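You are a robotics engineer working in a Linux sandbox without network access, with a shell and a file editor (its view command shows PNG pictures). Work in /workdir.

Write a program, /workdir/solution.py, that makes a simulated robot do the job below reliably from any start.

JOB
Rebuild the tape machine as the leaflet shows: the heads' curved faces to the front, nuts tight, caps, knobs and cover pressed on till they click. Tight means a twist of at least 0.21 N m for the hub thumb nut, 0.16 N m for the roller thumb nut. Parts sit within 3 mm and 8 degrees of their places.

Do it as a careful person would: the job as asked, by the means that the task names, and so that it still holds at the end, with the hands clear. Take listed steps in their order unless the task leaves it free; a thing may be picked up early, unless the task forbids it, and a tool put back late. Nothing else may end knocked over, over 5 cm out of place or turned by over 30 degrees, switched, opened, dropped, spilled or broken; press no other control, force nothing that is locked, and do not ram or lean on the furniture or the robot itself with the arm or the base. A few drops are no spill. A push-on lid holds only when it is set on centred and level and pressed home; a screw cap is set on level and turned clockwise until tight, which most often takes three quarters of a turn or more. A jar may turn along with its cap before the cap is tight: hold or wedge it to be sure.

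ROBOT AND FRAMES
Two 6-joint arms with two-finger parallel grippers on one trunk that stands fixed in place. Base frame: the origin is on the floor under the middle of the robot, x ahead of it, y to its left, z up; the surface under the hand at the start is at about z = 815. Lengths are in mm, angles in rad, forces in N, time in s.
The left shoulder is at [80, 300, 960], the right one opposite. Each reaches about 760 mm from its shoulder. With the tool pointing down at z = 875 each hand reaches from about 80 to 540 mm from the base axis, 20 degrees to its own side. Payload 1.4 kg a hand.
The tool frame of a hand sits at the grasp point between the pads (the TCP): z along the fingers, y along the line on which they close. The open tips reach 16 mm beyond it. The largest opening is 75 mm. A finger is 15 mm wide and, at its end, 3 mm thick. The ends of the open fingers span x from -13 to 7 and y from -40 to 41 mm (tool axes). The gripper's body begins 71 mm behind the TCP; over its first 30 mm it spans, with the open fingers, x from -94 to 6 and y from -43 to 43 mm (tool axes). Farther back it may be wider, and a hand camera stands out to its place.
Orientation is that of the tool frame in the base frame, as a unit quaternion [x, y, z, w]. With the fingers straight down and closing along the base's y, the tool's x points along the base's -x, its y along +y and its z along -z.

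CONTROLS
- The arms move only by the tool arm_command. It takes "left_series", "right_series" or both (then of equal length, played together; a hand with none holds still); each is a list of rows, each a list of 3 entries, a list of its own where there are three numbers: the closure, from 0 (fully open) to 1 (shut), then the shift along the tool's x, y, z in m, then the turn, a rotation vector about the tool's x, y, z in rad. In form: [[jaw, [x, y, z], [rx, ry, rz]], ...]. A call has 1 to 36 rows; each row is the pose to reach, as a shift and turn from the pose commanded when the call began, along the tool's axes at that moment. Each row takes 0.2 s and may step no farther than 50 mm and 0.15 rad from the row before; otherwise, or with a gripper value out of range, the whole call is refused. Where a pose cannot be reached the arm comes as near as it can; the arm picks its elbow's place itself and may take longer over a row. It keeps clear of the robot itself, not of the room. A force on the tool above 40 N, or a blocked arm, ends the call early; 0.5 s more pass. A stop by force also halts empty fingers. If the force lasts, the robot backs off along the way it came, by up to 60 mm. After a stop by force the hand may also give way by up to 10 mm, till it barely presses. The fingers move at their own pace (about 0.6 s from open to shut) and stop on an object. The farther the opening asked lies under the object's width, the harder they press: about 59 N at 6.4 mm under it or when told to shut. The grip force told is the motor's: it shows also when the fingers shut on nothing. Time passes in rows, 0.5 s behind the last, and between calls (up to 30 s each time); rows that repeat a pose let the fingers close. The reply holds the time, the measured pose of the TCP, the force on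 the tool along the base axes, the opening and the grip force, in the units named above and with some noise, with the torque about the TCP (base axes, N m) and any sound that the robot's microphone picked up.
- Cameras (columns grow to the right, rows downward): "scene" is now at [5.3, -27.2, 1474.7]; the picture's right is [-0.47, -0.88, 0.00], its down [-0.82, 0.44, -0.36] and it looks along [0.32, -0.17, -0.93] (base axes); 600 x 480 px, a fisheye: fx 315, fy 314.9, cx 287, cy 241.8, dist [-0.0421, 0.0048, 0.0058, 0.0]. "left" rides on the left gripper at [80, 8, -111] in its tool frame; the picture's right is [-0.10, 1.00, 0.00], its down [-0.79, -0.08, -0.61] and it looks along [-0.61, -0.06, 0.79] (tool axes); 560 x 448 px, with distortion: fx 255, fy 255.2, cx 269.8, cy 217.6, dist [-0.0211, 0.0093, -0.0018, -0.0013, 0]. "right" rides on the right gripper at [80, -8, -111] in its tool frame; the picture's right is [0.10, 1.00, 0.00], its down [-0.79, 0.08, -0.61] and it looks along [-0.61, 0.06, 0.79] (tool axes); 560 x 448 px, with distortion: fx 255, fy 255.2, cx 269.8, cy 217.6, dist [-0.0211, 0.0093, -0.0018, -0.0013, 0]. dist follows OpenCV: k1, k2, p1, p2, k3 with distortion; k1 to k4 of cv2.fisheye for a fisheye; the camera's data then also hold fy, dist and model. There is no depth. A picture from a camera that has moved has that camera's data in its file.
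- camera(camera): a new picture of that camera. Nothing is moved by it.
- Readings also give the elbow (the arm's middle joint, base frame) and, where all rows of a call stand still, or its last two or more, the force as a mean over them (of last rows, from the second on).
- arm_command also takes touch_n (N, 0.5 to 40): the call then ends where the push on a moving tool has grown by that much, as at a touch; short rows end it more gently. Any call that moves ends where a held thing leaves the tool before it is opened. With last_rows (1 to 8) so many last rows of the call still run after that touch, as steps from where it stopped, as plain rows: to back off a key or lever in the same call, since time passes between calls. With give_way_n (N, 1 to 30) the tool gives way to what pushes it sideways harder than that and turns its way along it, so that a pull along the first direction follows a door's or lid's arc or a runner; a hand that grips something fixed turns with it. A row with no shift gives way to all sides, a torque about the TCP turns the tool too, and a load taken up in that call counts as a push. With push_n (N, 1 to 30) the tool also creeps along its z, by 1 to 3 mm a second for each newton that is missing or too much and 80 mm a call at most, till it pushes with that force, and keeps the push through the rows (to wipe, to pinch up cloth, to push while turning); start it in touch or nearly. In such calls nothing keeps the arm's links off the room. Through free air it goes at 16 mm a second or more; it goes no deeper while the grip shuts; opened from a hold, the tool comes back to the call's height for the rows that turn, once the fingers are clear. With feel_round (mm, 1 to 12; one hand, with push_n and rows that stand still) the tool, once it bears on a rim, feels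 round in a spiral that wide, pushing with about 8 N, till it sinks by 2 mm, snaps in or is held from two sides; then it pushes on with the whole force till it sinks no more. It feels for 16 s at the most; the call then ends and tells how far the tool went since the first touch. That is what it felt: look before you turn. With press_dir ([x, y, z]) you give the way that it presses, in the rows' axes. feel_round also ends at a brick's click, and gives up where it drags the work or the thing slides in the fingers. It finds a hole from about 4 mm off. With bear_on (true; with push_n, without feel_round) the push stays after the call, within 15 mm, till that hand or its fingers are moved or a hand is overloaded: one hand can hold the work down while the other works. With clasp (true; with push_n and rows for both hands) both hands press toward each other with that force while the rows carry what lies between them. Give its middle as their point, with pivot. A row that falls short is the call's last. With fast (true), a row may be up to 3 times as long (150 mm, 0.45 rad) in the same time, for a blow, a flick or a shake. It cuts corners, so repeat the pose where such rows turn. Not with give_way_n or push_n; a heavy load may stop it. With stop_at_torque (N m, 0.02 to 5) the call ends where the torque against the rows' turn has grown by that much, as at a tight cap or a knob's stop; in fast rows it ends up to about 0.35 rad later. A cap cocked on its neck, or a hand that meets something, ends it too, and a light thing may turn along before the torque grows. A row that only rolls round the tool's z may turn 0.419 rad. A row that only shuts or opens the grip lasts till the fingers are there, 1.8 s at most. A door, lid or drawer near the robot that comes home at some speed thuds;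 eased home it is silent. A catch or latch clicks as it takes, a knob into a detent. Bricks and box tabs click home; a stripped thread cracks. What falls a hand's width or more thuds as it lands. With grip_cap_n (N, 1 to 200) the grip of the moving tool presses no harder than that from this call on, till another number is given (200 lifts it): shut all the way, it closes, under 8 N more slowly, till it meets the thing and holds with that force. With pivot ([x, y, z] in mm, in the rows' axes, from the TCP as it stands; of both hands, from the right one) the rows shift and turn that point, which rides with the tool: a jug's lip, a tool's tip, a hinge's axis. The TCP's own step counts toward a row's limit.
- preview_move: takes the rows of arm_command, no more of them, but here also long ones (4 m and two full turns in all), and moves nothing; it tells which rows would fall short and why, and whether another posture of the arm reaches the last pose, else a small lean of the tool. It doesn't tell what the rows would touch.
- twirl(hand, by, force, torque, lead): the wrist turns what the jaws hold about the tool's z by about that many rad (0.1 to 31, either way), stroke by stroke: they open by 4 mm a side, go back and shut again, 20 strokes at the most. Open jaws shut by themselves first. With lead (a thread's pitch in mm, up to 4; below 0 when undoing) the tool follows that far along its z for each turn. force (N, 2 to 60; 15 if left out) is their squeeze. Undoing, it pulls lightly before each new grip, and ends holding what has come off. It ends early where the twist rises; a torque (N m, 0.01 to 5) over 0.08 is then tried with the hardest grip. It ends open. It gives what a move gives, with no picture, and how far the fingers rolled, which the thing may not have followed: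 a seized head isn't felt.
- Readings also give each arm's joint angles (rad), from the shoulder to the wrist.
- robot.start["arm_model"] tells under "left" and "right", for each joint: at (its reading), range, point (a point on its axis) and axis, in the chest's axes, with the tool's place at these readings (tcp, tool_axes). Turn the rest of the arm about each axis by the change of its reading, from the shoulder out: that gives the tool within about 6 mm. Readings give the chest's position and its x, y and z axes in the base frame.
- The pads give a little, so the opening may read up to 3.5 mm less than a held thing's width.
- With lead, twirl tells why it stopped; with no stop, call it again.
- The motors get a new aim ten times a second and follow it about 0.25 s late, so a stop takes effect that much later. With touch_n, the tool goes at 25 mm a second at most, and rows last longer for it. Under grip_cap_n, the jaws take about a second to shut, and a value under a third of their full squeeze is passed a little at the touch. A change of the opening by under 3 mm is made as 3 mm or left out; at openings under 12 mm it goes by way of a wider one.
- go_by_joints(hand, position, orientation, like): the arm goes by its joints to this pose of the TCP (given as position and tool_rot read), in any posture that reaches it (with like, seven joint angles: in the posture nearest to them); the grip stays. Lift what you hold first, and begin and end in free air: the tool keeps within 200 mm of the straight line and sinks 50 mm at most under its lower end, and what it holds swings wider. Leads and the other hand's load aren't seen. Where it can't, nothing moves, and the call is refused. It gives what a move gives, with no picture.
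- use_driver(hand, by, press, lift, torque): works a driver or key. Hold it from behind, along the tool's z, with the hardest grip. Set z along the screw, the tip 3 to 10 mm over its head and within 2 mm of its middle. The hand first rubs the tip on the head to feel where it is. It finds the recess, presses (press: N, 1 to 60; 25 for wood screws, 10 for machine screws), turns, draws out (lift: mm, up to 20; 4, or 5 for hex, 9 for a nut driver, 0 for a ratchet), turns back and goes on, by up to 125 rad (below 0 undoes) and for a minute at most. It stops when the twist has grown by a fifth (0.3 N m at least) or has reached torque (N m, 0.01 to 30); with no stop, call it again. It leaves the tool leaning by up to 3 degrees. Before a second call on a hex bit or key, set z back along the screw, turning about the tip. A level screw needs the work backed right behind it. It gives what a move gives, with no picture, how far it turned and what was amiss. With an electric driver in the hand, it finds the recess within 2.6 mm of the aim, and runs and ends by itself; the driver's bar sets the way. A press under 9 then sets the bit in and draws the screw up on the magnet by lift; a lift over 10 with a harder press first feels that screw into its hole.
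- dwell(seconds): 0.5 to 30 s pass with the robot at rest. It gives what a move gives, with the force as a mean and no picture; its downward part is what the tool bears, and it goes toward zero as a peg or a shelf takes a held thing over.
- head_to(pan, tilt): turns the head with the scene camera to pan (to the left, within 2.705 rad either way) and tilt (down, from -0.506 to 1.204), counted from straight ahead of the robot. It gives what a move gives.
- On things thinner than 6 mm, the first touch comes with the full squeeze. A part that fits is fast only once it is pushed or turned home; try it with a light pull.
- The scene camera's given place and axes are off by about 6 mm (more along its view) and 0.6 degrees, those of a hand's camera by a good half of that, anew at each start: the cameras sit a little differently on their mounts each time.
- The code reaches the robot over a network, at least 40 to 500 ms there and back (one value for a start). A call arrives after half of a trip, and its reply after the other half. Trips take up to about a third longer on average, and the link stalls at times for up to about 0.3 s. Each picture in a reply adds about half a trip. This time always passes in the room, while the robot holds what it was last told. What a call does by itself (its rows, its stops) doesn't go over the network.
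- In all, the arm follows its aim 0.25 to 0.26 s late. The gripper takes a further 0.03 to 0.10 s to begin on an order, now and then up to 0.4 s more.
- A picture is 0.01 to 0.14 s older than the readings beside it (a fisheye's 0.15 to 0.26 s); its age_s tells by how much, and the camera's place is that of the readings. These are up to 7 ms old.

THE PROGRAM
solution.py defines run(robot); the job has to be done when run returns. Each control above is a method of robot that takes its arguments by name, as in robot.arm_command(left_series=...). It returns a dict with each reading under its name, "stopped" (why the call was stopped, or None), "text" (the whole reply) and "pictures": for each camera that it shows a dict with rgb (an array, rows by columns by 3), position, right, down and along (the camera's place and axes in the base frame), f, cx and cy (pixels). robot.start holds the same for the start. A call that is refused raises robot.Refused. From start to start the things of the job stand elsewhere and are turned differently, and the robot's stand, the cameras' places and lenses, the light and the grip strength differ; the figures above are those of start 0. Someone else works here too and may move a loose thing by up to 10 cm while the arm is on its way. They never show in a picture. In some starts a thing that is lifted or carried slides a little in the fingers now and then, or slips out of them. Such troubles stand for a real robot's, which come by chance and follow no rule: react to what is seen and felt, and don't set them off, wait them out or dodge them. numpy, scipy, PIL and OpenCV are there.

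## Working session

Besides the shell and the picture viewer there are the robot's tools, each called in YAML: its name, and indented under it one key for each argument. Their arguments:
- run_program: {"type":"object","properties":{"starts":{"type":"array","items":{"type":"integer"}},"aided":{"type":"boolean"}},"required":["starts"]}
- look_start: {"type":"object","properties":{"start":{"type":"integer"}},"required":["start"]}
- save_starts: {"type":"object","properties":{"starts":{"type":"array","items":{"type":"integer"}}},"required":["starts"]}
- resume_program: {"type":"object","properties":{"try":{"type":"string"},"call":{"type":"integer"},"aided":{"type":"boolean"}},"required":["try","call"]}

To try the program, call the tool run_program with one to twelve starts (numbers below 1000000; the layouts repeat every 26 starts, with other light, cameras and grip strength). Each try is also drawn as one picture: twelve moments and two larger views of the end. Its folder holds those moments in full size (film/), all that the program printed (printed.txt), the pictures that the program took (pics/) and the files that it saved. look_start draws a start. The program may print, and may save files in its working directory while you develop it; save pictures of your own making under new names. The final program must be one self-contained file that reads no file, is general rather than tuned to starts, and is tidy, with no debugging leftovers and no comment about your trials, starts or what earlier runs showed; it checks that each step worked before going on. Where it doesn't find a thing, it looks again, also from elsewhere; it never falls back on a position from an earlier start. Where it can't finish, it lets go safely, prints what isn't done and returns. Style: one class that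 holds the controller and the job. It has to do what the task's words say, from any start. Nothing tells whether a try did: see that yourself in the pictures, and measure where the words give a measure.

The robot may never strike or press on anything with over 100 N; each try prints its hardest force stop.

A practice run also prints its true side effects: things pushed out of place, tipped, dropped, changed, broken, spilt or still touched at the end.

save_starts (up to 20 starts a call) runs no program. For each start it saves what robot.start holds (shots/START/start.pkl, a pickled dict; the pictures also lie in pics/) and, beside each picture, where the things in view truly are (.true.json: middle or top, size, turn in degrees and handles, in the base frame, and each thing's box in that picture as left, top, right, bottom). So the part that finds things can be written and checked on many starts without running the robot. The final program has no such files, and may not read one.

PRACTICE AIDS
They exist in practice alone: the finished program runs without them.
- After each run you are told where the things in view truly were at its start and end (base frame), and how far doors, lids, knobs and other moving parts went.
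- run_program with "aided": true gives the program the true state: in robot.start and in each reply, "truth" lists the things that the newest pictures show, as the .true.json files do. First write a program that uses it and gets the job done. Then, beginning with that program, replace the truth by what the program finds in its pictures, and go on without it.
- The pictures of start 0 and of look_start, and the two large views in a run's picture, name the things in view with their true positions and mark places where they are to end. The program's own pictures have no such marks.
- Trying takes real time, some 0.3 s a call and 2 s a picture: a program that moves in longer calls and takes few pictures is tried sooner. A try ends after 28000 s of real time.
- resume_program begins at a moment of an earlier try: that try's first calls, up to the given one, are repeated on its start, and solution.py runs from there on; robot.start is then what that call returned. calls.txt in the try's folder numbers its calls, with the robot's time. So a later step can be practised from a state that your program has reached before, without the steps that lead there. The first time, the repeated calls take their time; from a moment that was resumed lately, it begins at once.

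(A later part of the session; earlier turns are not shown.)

```bash
cd /workdir; ls; ls dev dev/src; wc dev/src/*; ls runs | tail -15; df -h /workdir | tail -1
```

```text
dev
pics
runs
shots
solution.py
start0
dev:
a.txt
aid.py
aid_old.py
b.txt
build.py
c.py
cache
cam.py
det.py
det0.pkl
det1.pkl
det_newa.pkl
det_newb.pkl
det_olda.pkl
det_oldb.pkl
e1.py
e10.py
e2.py
e3.py
e4.py
e5.py
e6.py
e7.py
e8.py
e9.py
ec.py
ed.py
f.sh
fake.py
fk
harness.py
kin.py
layouts.pkl
lib.py
m.png
m1.png
mont.py
o.sh
ov.py
p.py
pecks.pkl
show.py
simplan.py
src
src_023
src_024
src_025
src_026
src_027
src_028
src_v1
t1.py
t10.py
t11.py
t12.py
t13.py
t14.py
t15.py
t16.py
t17.py
t18.py
t19.py
t2.py
t20.py
t21.py
t22.py
t23.py
t24.py
t25.py
t26.py
t27.py
t28.py
t3.py
t30.py
t31.py
t32.py
t33.py
t34.py
t35.py
t36.py
t37.py
t38.py
t39.py
t4.py
t40.py
t41.py
t42.py
t43.py
t44.py
t45.py
t46.py
t47.py
t48.py
t49.py
t5.py
t50.py
t51.py
t52.py
t53.py
t54.py
t55.py
t56.py
t57.py
t58.py
t59.py
t6.py
t60.py
t61.py
t62.py
t63.py
t7.py
t70.py
t71.py
t72.py
t73.py
t74.py
t75.py
t76.py
t77.py
t78.py
t79.py
t8.py
t80.py
t81.py
t9.py
tones.pkl
track.py
truth.py
views.py
world.py

dev/src:
10_head.py
20_geom.py
30_cam.py
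40_models.py
45_find.py
50_class.py
55_see.py
60_plan.py
70_act.py
75_rake.py
80_job.py
   148   1387   9305 dev/src/10_head.py
   158    833   6593 dev/src/20_geom.py
   171   1349   9986 dev/src/30_cam.py
   289   2227  15638 dev/src/40_models.py
   239   1943  14617 dev/src/45_find.py
   280   1632  16103 dev/src/50_class.py
   167   1256  11001 dev/src/55_see.py
   212   1625  13510 dev/src/60_plan.py
   457   3109  27927 dev/src/70_act.py
   171   1072  10664 dev/src/75_rake.py
   146    709   7105 dev/src/80_job.py
  2438  17142 142449 total
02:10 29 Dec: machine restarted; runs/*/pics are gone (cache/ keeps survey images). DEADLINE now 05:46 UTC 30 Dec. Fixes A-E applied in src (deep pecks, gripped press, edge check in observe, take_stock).
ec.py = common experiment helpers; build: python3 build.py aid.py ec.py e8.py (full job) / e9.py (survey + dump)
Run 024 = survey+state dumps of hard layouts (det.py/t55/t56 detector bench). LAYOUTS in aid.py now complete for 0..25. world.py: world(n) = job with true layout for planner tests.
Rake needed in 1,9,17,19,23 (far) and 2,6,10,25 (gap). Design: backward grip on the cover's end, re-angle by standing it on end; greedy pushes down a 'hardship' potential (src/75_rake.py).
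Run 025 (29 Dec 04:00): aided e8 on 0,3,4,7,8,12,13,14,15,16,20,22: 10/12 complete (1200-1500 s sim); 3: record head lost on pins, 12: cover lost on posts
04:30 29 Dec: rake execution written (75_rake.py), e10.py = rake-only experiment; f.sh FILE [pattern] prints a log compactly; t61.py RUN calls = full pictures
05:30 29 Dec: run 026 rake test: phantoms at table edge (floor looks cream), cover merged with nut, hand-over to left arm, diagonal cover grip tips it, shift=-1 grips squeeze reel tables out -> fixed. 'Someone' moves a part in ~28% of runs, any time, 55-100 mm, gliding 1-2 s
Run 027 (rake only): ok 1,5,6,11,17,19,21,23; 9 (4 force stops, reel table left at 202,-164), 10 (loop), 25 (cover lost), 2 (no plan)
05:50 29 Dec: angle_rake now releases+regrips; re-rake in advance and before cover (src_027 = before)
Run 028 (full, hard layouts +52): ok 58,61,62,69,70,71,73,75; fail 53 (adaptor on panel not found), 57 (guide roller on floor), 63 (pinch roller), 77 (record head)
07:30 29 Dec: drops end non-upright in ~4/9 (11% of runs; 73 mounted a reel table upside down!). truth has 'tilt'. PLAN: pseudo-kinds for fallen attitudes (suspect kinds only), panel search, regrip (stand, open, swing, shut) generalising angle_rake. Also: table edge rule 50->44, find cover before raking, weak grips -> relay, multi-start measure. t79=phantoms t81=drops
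027_start5
027_start6
027_start9
028_start53
028_start57
028_start58
028_start61
028_start62
028_start63
028_start69
028_start70
028_start71
028_start73
028_start75
028_start77
/dev/vda        252G  4.1G   78G   5% /
```

```bash
cd /workdir/dev/src; cat 10_head.py 20_geom.py
```

```text
"""Rebuild the tape machine as its leaflet shows.

Everything is worked out in the deck's frame: origin in the middle of the top panel, x to the back, y to the left,
z up, lengths in mm.  The cameras find their own poses from the deck's edges; those poses calibrate the arms, and the
same pictures tell where a part stands or how it sits in the fingers.
"""
from contextlib import suppress

import cv2
import numpy as np
from scipy.ndimage import gaussian_filter, gaussian_filter1d
from scipy.spatial import cKDTree
from scipy.spatial.transform import Rotation


class Record:
    """A bundle of named values."""

    def __init__(self, **values):
        vars(self).update(values)


HANDS = ("left", "right")
UP = np.array([0.0, 0.0, 1.0])

# The machine.
PANEL_HEIGHT = 815.0
TABLE = -75.0
DECK_HALF = np.array([125.0, 200.0])
DECK_CORNERS = np.array([(x, y, 0.0) for x in (-125, 0, 125) for y in (-200, 0, 200)])
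SPINDLES, GUIDES, SHAFTS = ((55, 115), (55, -115)), ((-45, 155), (-45, -155)), ((-98, 125), (-98, 70))
CAPSTAN, PINCH_POST = (-28, -88), (-66, -94)
POSTS = [  # places, radius, height
    (SPINDLES, 4, 52), (GUIDES, 4, 30), (SHAFTS, 3, 15), ([CAPSTAN], 4, 26), ([PINCH_POST], 4, 32),
    ([(-40, y) for y in (-40, -28, -6, 6, 28, 40)], 2.5, 13)]


def new_kind(**values):
    kind = Record(attitude=np.eye(4), waist=values["height"], **values)
    kind.upright = kind
    return kind


def round_kind(name, paints, fit, bore, *outline, grip=None, floor=0.0, torque=0.0, pitch=0.0):
    """A turned part.  Its outline runs from foot to top, as (radius, height, 1 where a crease shows)."""
    radius, height = np.max(outline, 0)[:2]
    top = (bore, height - 3, 0) if outline[-1][0] == bore else (0, height, 0)
    return new_kind(name=name, paints=paints, fit=fit, bore=bore, profile=np.array([(bore, 3, 0), (bore, 0, 1), *outline, top], float),
                    box=None, radius=float(radius), height=float(height), grip=grip or 2.0 * radius, floor=floor, torque=torque, pitch=pitch)


def box_kind(name, paints, fit, deep, wide, height):
    return new_kind(name=name, paints=paints, fit=fit, box=(deep, wide), radius=np.hypot(deep, wide), height=height, floor=0.0)


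# Its parts, with the paints of top and side.  A head has its curved face toward its own -x.
KINDS = {kind.name: kind for kind in (
    box_kind("erase head", ("red", "red"), "loose", 11.5, 12, 23),
    box_kind("record head", ("blue", "blue"), "loose", 11.5, 12, 23),
    box_kind("playback head", ("green", "green"), "loose", 11.5, 12, 23),
    box_kind("head cover", ("cream", "cream"), "click", 20.5, 53.5, 34),
    round_kind("pinch roller", ("black", "black"), "loose", 4.2,
               (16, 0, 0), (18, 2, 0), (18, 18, 0), (16, 20, 0), (9.3, 20, 1), (4.2, 20, 1)),
    round_kind("capstan sleeve", ("brass", "brass"), "loose", 4.05,
               (7.6, 0, 1), (8, 0.4, 0), (8, 23.6, 0), (7.6, 24, 0), (4.05, 24, 1)),
    round_kind("roller thumb nut", ("brass", "brass"), "screw", 4.05,
               (8, 0, 1), (8, 4.5, 0), (12.6, 4.5, 0), (13, 4.9, 0), (13, 14.8, 0), (11.8, 16, 0), (4.05, 16, 1),
               floor=3.5, torque=0.16, pitch=1.4),
    round_kind("guide roller", ("white", "white"), "loose", 4.1,
               (14, 0, 1), (14, 4, 1), (12.35, 5.5, 0), (12.35, 14.5, 0), (14, 16, 0), (14, 20, 1), (4.1, 20, 1)),
    round_kind("roller cap", ("yellow", "yellow"), "click", 4.1, (9.7, 0, 1), (10, 0.3, 0), (10, 12.5, 0), (8.8, 14, 0)),
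    round_kind("reel table", ("black", "steel"), "loose", 4.1,
               (27, 0, 1), (28, 1, 0), (28, 12.3, 0), (25.8, 12.3, 1), (25.8, 14, 0)),
    round_kind("hub adaptor", ("orange", "orange"), "loose", 4.05,
               (24, 0, 1), (24, 3.5, 1), (19, 3.5, 1), (19, 22.6, 1), (16, 26, 1), (4.05, 26, 1), grip=38.0, floor=4.0),
    round_kind("hub thumb nut", ("black", "black"), "screw", 4.1,
               (9, 0, 1), (9, 4.6, 0), (15.5, 4.6, 0), (16, 5.1, 0), (16, 14.5, 0), (14.5, 16, 0), (4.1, 16, 1),
               floor=3.5, torque=0.21, pitch=1.2),
    round_kind("level knob", ("steel", "black"), "click", 3.1, (11.5, 0, 1), (12, 0.5, 0), (12, 17.5, 0), (10.55, 20, 1)))}
SAME_BOTH_WAYS = ("pinch roller", "capstan sleeve", "guide roller")
HEAD_HOLES = ((3, 6), (3, -6))
PAINTS = {  # brightness, redness and greenness against the table's, and the spread of each
    "black": (-0.9, 0.48, -0.04, 0.35, 0.12, 0.04), "black shade": (-1.25, 0.15, -0.03, 0.45, 0.2, 0.04),
    "blue": (0, -0.25, -0.07, 0.2, 0.15, 0.04), "blue shade": (-0.9, -0.5, -0.05, 0.3, 0.2, 0.04),
    "brass": (-0.16, 1.3, 0.12, 0.3, 0.4, 0.1), "brass shade": (-0.75, 0.8, 0.14, 0.3, 0.45, 0.1),
    "cream": (0.6, 0.57, -0.02, 0.15, 0.08, 0.03), "cream shade": (0.03, 0.57, -0.01, 0.3, 0.12, 0.03),
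    "green": (-0.1, 0.33, 0.36, 0.2, 0.12, 0.12), "green shade": (-0.9, 0, 0.3, 0.3, 0.2, 0.12),
    "orange": (0.04, 1.55, 0.04, 0.2, 0.35, 0.06), "orange shade": (-0.5, 1.9, 0.03, 0.3, 0.4, 0.08),
    "red": (-0.13, 1.3, -0.41, 0.2, 0.3, 0.12), "red shade": (-0.85, 1.05, -0.48, 0.3, 0.35, 0.15),
    "steel": (0.2, 0.49, -0.04, 0.28, 0.12, 0.03), "steel shade": (-0.45, 0.15, -0.03, 0.35, 0.2, 0.03),
    "white": (0.58, 0.43, -0.05, 0.15, 0.08, 0.03), "white shade": (0.2, 0.43, -0.05, 0.3, 0.1, 0.03),
    "yellow": (0.25, 1.2, 0.23, 0.15, 0.35, 0.08), "yellow shade": (-0.15, 1.25, 0.26, 0.25, 0.4, 0.1)}
HEAD_HUES = {"erase head": (0, 0.15, -1), "record head": (0, -0.6, 0), "playback head": (0, 0, 1)}
BARE_TABLE, ANY_PAINT = (-0.05, 0, 0, 0.2, 0.05, 0.02), (-0.2, 0.5, 0, 0.7, 0.6, 0.15)
SHADOWS = [(-0.5, 0.03, 0, 0.25, 0.06, 0.02), (-1.2, 0.23, 0, 0.25, 0.06, 0.03)]
CASE_PAINTS = [(-0.5, 0.7, -0.1, 0.45, 0.28, 0.03), (-0.8, 0.42, -0.03, 0.35, 0.14, 0.03), (0.3, 0.6, -0.03, 0.13, 0.07, 0.02)]
LEAFLET_STEPS = [  # what goes where, and at which height its foot comes to rest
    ("erase head", [(-43, 34)], 4), ("record head", [(-43, 0)], 4), ("playback head", [(-43, -34)], 4),
    ("pinch roller", [PINCH_POST], 0), ("capstan sleeve", [CAPSTAN], 0), ("roller thumb nut", [PINCH_POST], 20),
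    ("head cover", [(-40, 0)], 0), ("guide roller", GUIDES, 0), ("roller cap", GUIDES, 21), ("reel table", SPINDLES, 0),
    ("hub adaptor", SPINDLES, 14), ("hub thumb nut", SPINDLES, 40), ("level knob", SHAFTS, 2)]
COUNTS = {name: len(places) for name, places, _ in LEAFLET_STEPS}
SEATS = {name: [(*place, height) for place in places] for name, places, height in LEAFLET_STEPS}
COVER = KINDS["head cover"]

# The arms.
FULL_OPENING = 75.0
BODY = [[0, 0, 0, 155, 426, 0, 800, 855], [66, 300, 0, 0, 0, 49, 855, 1010], [66, -300, 0, 0, 0, 49, 855, 1010]]
BODY_GUARDS = np.array([(84, 0, -123, 23), (-50, 0, -140, 39)] + [   # balls on the hand that the robot keeps off its body
    (x, side * y, z, radius) for side in (1, -1) for x, y, z, radius in ((-3, 37, 0, 23), (-5, 49, -54, 26), (-83, 49, -61, 25))])
CAMERA_MOUNTS = {"left": (80.2, 8.2, -110.2, -0.4958, -0.5474, 1.6025),
                 "right": (80.2, -8.2, -110.2, -0.5332, -0.4838, 1.4165)}
ARM_ERRORS = np.r_[[12.0] * 3, [0.03] * 3,               # shoulder's place and turn
                   [0.03] * 6,                           # joint zeros
                   [0.006] * 4,                          # sag under the arm's weight
                   [2.5] * 3, [0.005] * 3,               # camera on its mount
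                   [0.7] * 3]                            # link lengths
HEADINGS = np.arange(-24, 24) * np.pi / 24
PITCHES = np.arange(-6, 11) / 10
STYLES = sorted((  # ways to grip: leaning sideways, off the middle, high up, with little room round the part, coming in aslant
    Record(lean=lean, shift=shift, shallow=shallow, spare=spare, slant=slant,
           cost=12 * abs(lean) + 3.5 * abs(shift) ** 1.5 + 3 * shallow + (spare < 10) + 0.5 * slant)
    for lean in (0, 0.1, -0.1, 0.2, -0.2, 0.3, -0.3, 0.42, -0.42) for shift in (0, 0.5, -0.5, 1, -1) for shallow in (False, True)
    for spare, slant in ((14, 0), (7, 0), (7, 0.8))), key=lambda style: style.cost)
STRAIGHTEST_ELBOW = 0.25
JOINT_STIFFNESS = np.array([80.0, 80.0, 80.0, 10.0, 10.0, 10.0])   # N m per rad
DITHER = np.array([0.005, 0.009, -0.011, 0.008, 0.006, 0.006])
CLIMB_STEPS = np.array([(7 * np.cos(slope) * np.cos(way), 7 * np.cos(slope) * np.sin(way), 7 * np.sin(slope), *turn)
                        for turn in [(0, 0, 0), *np.eye(3) * 0.04, *np.eye(3) * -0.04]
                        for slope, count in ((np.pi / 2, 1), (0.9, 8), (0.05, 8)) for way in np.arange(count) * np.pi / 4])
SEARCH_SPOTS = np.stack(np.meshgrid(*[np.linspace(-8, 8, 65)] * 2, indexing="ij"), -1)
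NEIGHBOURS = np.array([(x, y, 0.0) for x in (0, -1, 1) for y in (0, -1, 1)])
SIZE_DOUBT = 0.008
LEAST_GAP = 1.5
SPOOL_RADIUS = 89.0
SUNK_IN = 2.4
PECK_DEPTH = 14.0
ARC_STEP = 0.05
RELAY_COST = 6.0
HANDY_COST = 8.0
RAKE_PITCHES = (-0.62, -1.05, -1.45)   # of the fingers against the lying cover; it is picked up with the first
RAKE_WIDTH = 2 * COVER.box[0]
RAKE_GAP, RAKE_LEAD = 4.0, 5.0         # under the rake, and between it and the part as it is let down
PAD = np.array([-2.0, 0.0, 7.0])       # the point of the tool that a held part turns about
LEAST_PITCH, MOST_PITCH = -0.65, 0.88  # of a hand that grips something on the ground
QUARTER = np.pi / 2
JOINT_PLAY = np.array([0.0012, 0.0008, 0.0008, 0.0015, 0.0015, 0.002])


# ---------------------------------------------------------------------------------------------------------- geometry

def unit(v):
    return v / (np.linalg.norm(v, axis=-1, keepdims=True) + 1e-12)


def wrap(angle):
    return (angle + np.pi) % (2 * np.pi) - np.pi


def vectors(*coordinates):
    return np.stack(np.broadcast_arrays(*coordinates), -1).astype(float)


def about(axis, angle):
    """Rotation matrices about the x (0), y (1) or z (2) axis."""
    angle = np.asarray(angle, float)
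    matrix = np.zeros(angle.shape + (3, 3))
    i, j = (axis + 1) % 3, (axis + 2) % 3
    matrix[..., axis, axis] = 1
    matrix[..., i, i] = matrix[..., j, j] = np.cos(angle)
    matrix[..., j, i], matrix[..., i, j] = np.sin(angle), -np.sin(angle)
    return matrix


def pose(place=(0, 0, 0), axes=np.eye(3)):
    place, axes = np.asarray(place, float), np.asarray(axes, float)
    matrix = np.zeros(np.broadcast_shapes(place.shape[:-1], axes.shape[:-2]) + (4, 4))
    matrix[..., :3, :3], matrix[..., :3, 3], matrix[..., 3, 3] = axes, place, 1
    return matrix


def inverse(frame):
    axes = np.swapaxes(frame[..., :3, :3], -1, -2)
    return pose(-(axes @ frame[..., :3, 3:])[..., 0], axes)


def carried(frame, points):
    """Points given in a frame, in the coordinates that the frame itself is given in."""
    return points @ np.swapaxes(frame[..., :3, :3], -1, -2) + frame[..., None, :3, 3]


def raised(frame, height):
    return pose(np.multiply.outer(height, UP)) @ frame


def from_twist(twist):
    twist = np.asarray(twist, float)
    axes = Rotation.from_rotvec(twist[..., 3:].reshape(-1, 3)).as_matrix()
    return pose(twist[..., :3], axes.reshape(twist.shape[:-1] + (3, 3)))


def to_twist(frame):
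    turn = Rotation.from_matrix(frame[..., :3, :3].reshape(-1, 3, 3)).as_rotvec() if frame.size else np.zeros(0)
    return np.concatenate([frame[..., :3, 3], turn.reshape(frame.shape[:-2] + (3,))], -1)


def between(first, last, shares):
    """Poses on the straight way from one pose to another."""
    return first @ from_twist(np.multiply.outer(shares, to_twist(inverse(first) @ last)))


def tool_axes(heading, pitch):
    """Fingers down, then tipped by pitch toward heading; they close on a level line."""
    return about(2, heading) @ about(1, np.pi - np.asarray(pitch))


def heading_of(frame):
    return np.arctan2(frame[..., 1, 0], frame[..., 0, 0])


def pitch_of(hold):
    return np.arctan2(-hold[2, 0], -hold[2, 2])


def circle(count):
    angle = np.arange(count) * 2 * np.pi / count
    return vectors(np.cos(angle), np.sin(angle), 0)


# -------------------------------------------------------------------------------------------------------- kinematics
# An arm's angles are: swing, shoulder, elbow, wrist pitch, wrist yaw, roll.

def arm_frames(arm, angles, stretch=np.zeros(3)):
    """The tool's pose, and the places of shoulder, elbow and the two wrist joints, in the base frame."""
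    swing = about(2, angles[..., 0])
    slopes = np.cumsum(angles[..., 1:4], -1)
    joints = [arm.foot + swing[..., 0] * arm.shoulder]
    for i, sense in enumerate((1, 1, -1)):
        link = swing @ about(1, slopes[..., i])
        joints.append(joints[-1] + link[..., 2] * sense * (arm.links[i] + stretch[..., i, None]))
    axes = link @ about(0, angles[..., 4]) @ about(2, angles[..., 5]) @ about(1, np.pi)
    return pose(joints[-1] + axes @ arm.hand_offset, axes), np.stack(joints, -2)


def arm_angles(arm, tool):
    """The angles that bring the tool to a pose, or as near as the stretched arm gets."""
    wrist = tool[..., :3, 3] - tool[..., :3, :3] @ arm.hand_offset - arm.foot
    swing = np.arctan2(wrist[..., 1], wrist[..., 0])
    axes = about(2, -swing) @ tool[..., :3, :3] @ about(1, np.pi)
    slope = np.arctan2(axes[..., 0, 2], axes[..., 2, 2])
    upper, fore, last = arm.links
    out = np.hypot(wrist[..., 0], wrist[..., 1]) - arm.shoulder + last * np.sin(slope)
    high = wrist[..., 2] + last * np.cos(slope)
    elbow = np.arccos(np.clip((out ** 2 + high ** 2 - upper ** 2 - fore ** 2) / (2 * upper * fore), -1, 1))
    shoulder = np.arctan2(out, high) - np.arctan2(fore * np.sin(elbow), upper + fore * np.cos(elbow))
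    return np.stack([swing, shoulder, elbow, slope - shoulder - elbow, -np.arcsin(np.clip(axes[..., 1, 2], -1, 1)),
                     np.arctan2(axes[..., 1, 0], axes[..., 1, 1])], -1)


def angle_errors(angles, errors):
    """How far the joints truly stand from their readings: zero offsets, and sag by the levers of the arm's weight."""
    upper, fore, wrist = np.moveaxis(np.sin(np.cumsum(angles[..., 1:4], -1)), -1, 0)
    at_wrist = -2.0 * wrist
    at_elbow = at_wrist + 4.5 * fore
    at_yaw = -np.sin(angles[..., 4]) * np.sqrt(1 - wrist ** 2)
    return errors[..., 6:12] + vectors(0, errors[..., 12] * 0.4 * (at_elbow + 8 * upper - 8),
                                       errors[..., 13] * 0.6 * (at_elbow - 4), errors[..., 14] * at_wrist,
                                       errors[..., 15] * at_yaw, 0)


def arm_base(arm, errors):
    return arm.base @ pose(arm.foot) @ from_twist(errors[..., :6]) @ pose(-arm.foot)


def true_tool(arm, angles, errors=None):
    """The tool's pose in the deck's frame when the joints read these angles."""
    errors = arm.errors if errors is None else errors
    return arm_base(arm, errors) @ arm_frames(arm, angles + angle_errors(angles, errors), errors[..., 22:25])[0]


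def true_mount(arm, errors):
    return pose(errors[..., :3]) @ arm.mount @ from_twist(errors * (0, 0, 0, 1, 1, 1))


def angles_for(arm, tool):
    """The joint readings at which the tool truly has this pose."""
    model = Record(**{**vars(arm), "links": arm.links + arm.errors[22:25]})
    true = arm_angles(model, inverse(arm_base(arm, arm.errors)) @ tool)
    return true - angle_errors(true - angle_errors(true, arm.errors), arm.errors)


def joint_room(arm, angles):
    """How far the nearest joint is from the end of its range.  A stretched elbow counts by the reach that it has left."""
    return np.minimum(np.minimum(angles - arm.limits[0], arm.limits[1] - angles).min(-1),
                      0.8 * (angles[..., 2] ** 2 - STRAIGHTEST_ELBOW ** 2))


def within_reach(arm, angles):
    bent = np.maximum(STRAIGHTEST_ELBOW - angles[..., 2:3], 0)
    return np.clip(angles + bent * (0, -0.49, 1, -0.51, 0, 0), *arm.limits)


def body_room(arm, angles):
    """How far the hand is from where the robot would hold it off its own body."""
    guards = carried(arm_frames(arm, angles)[0], BODY_GUARDS[:, :3])
    return (distances(guards, BODY, 70) - BODY_GUARDS[:, 3]).min(-1)
```

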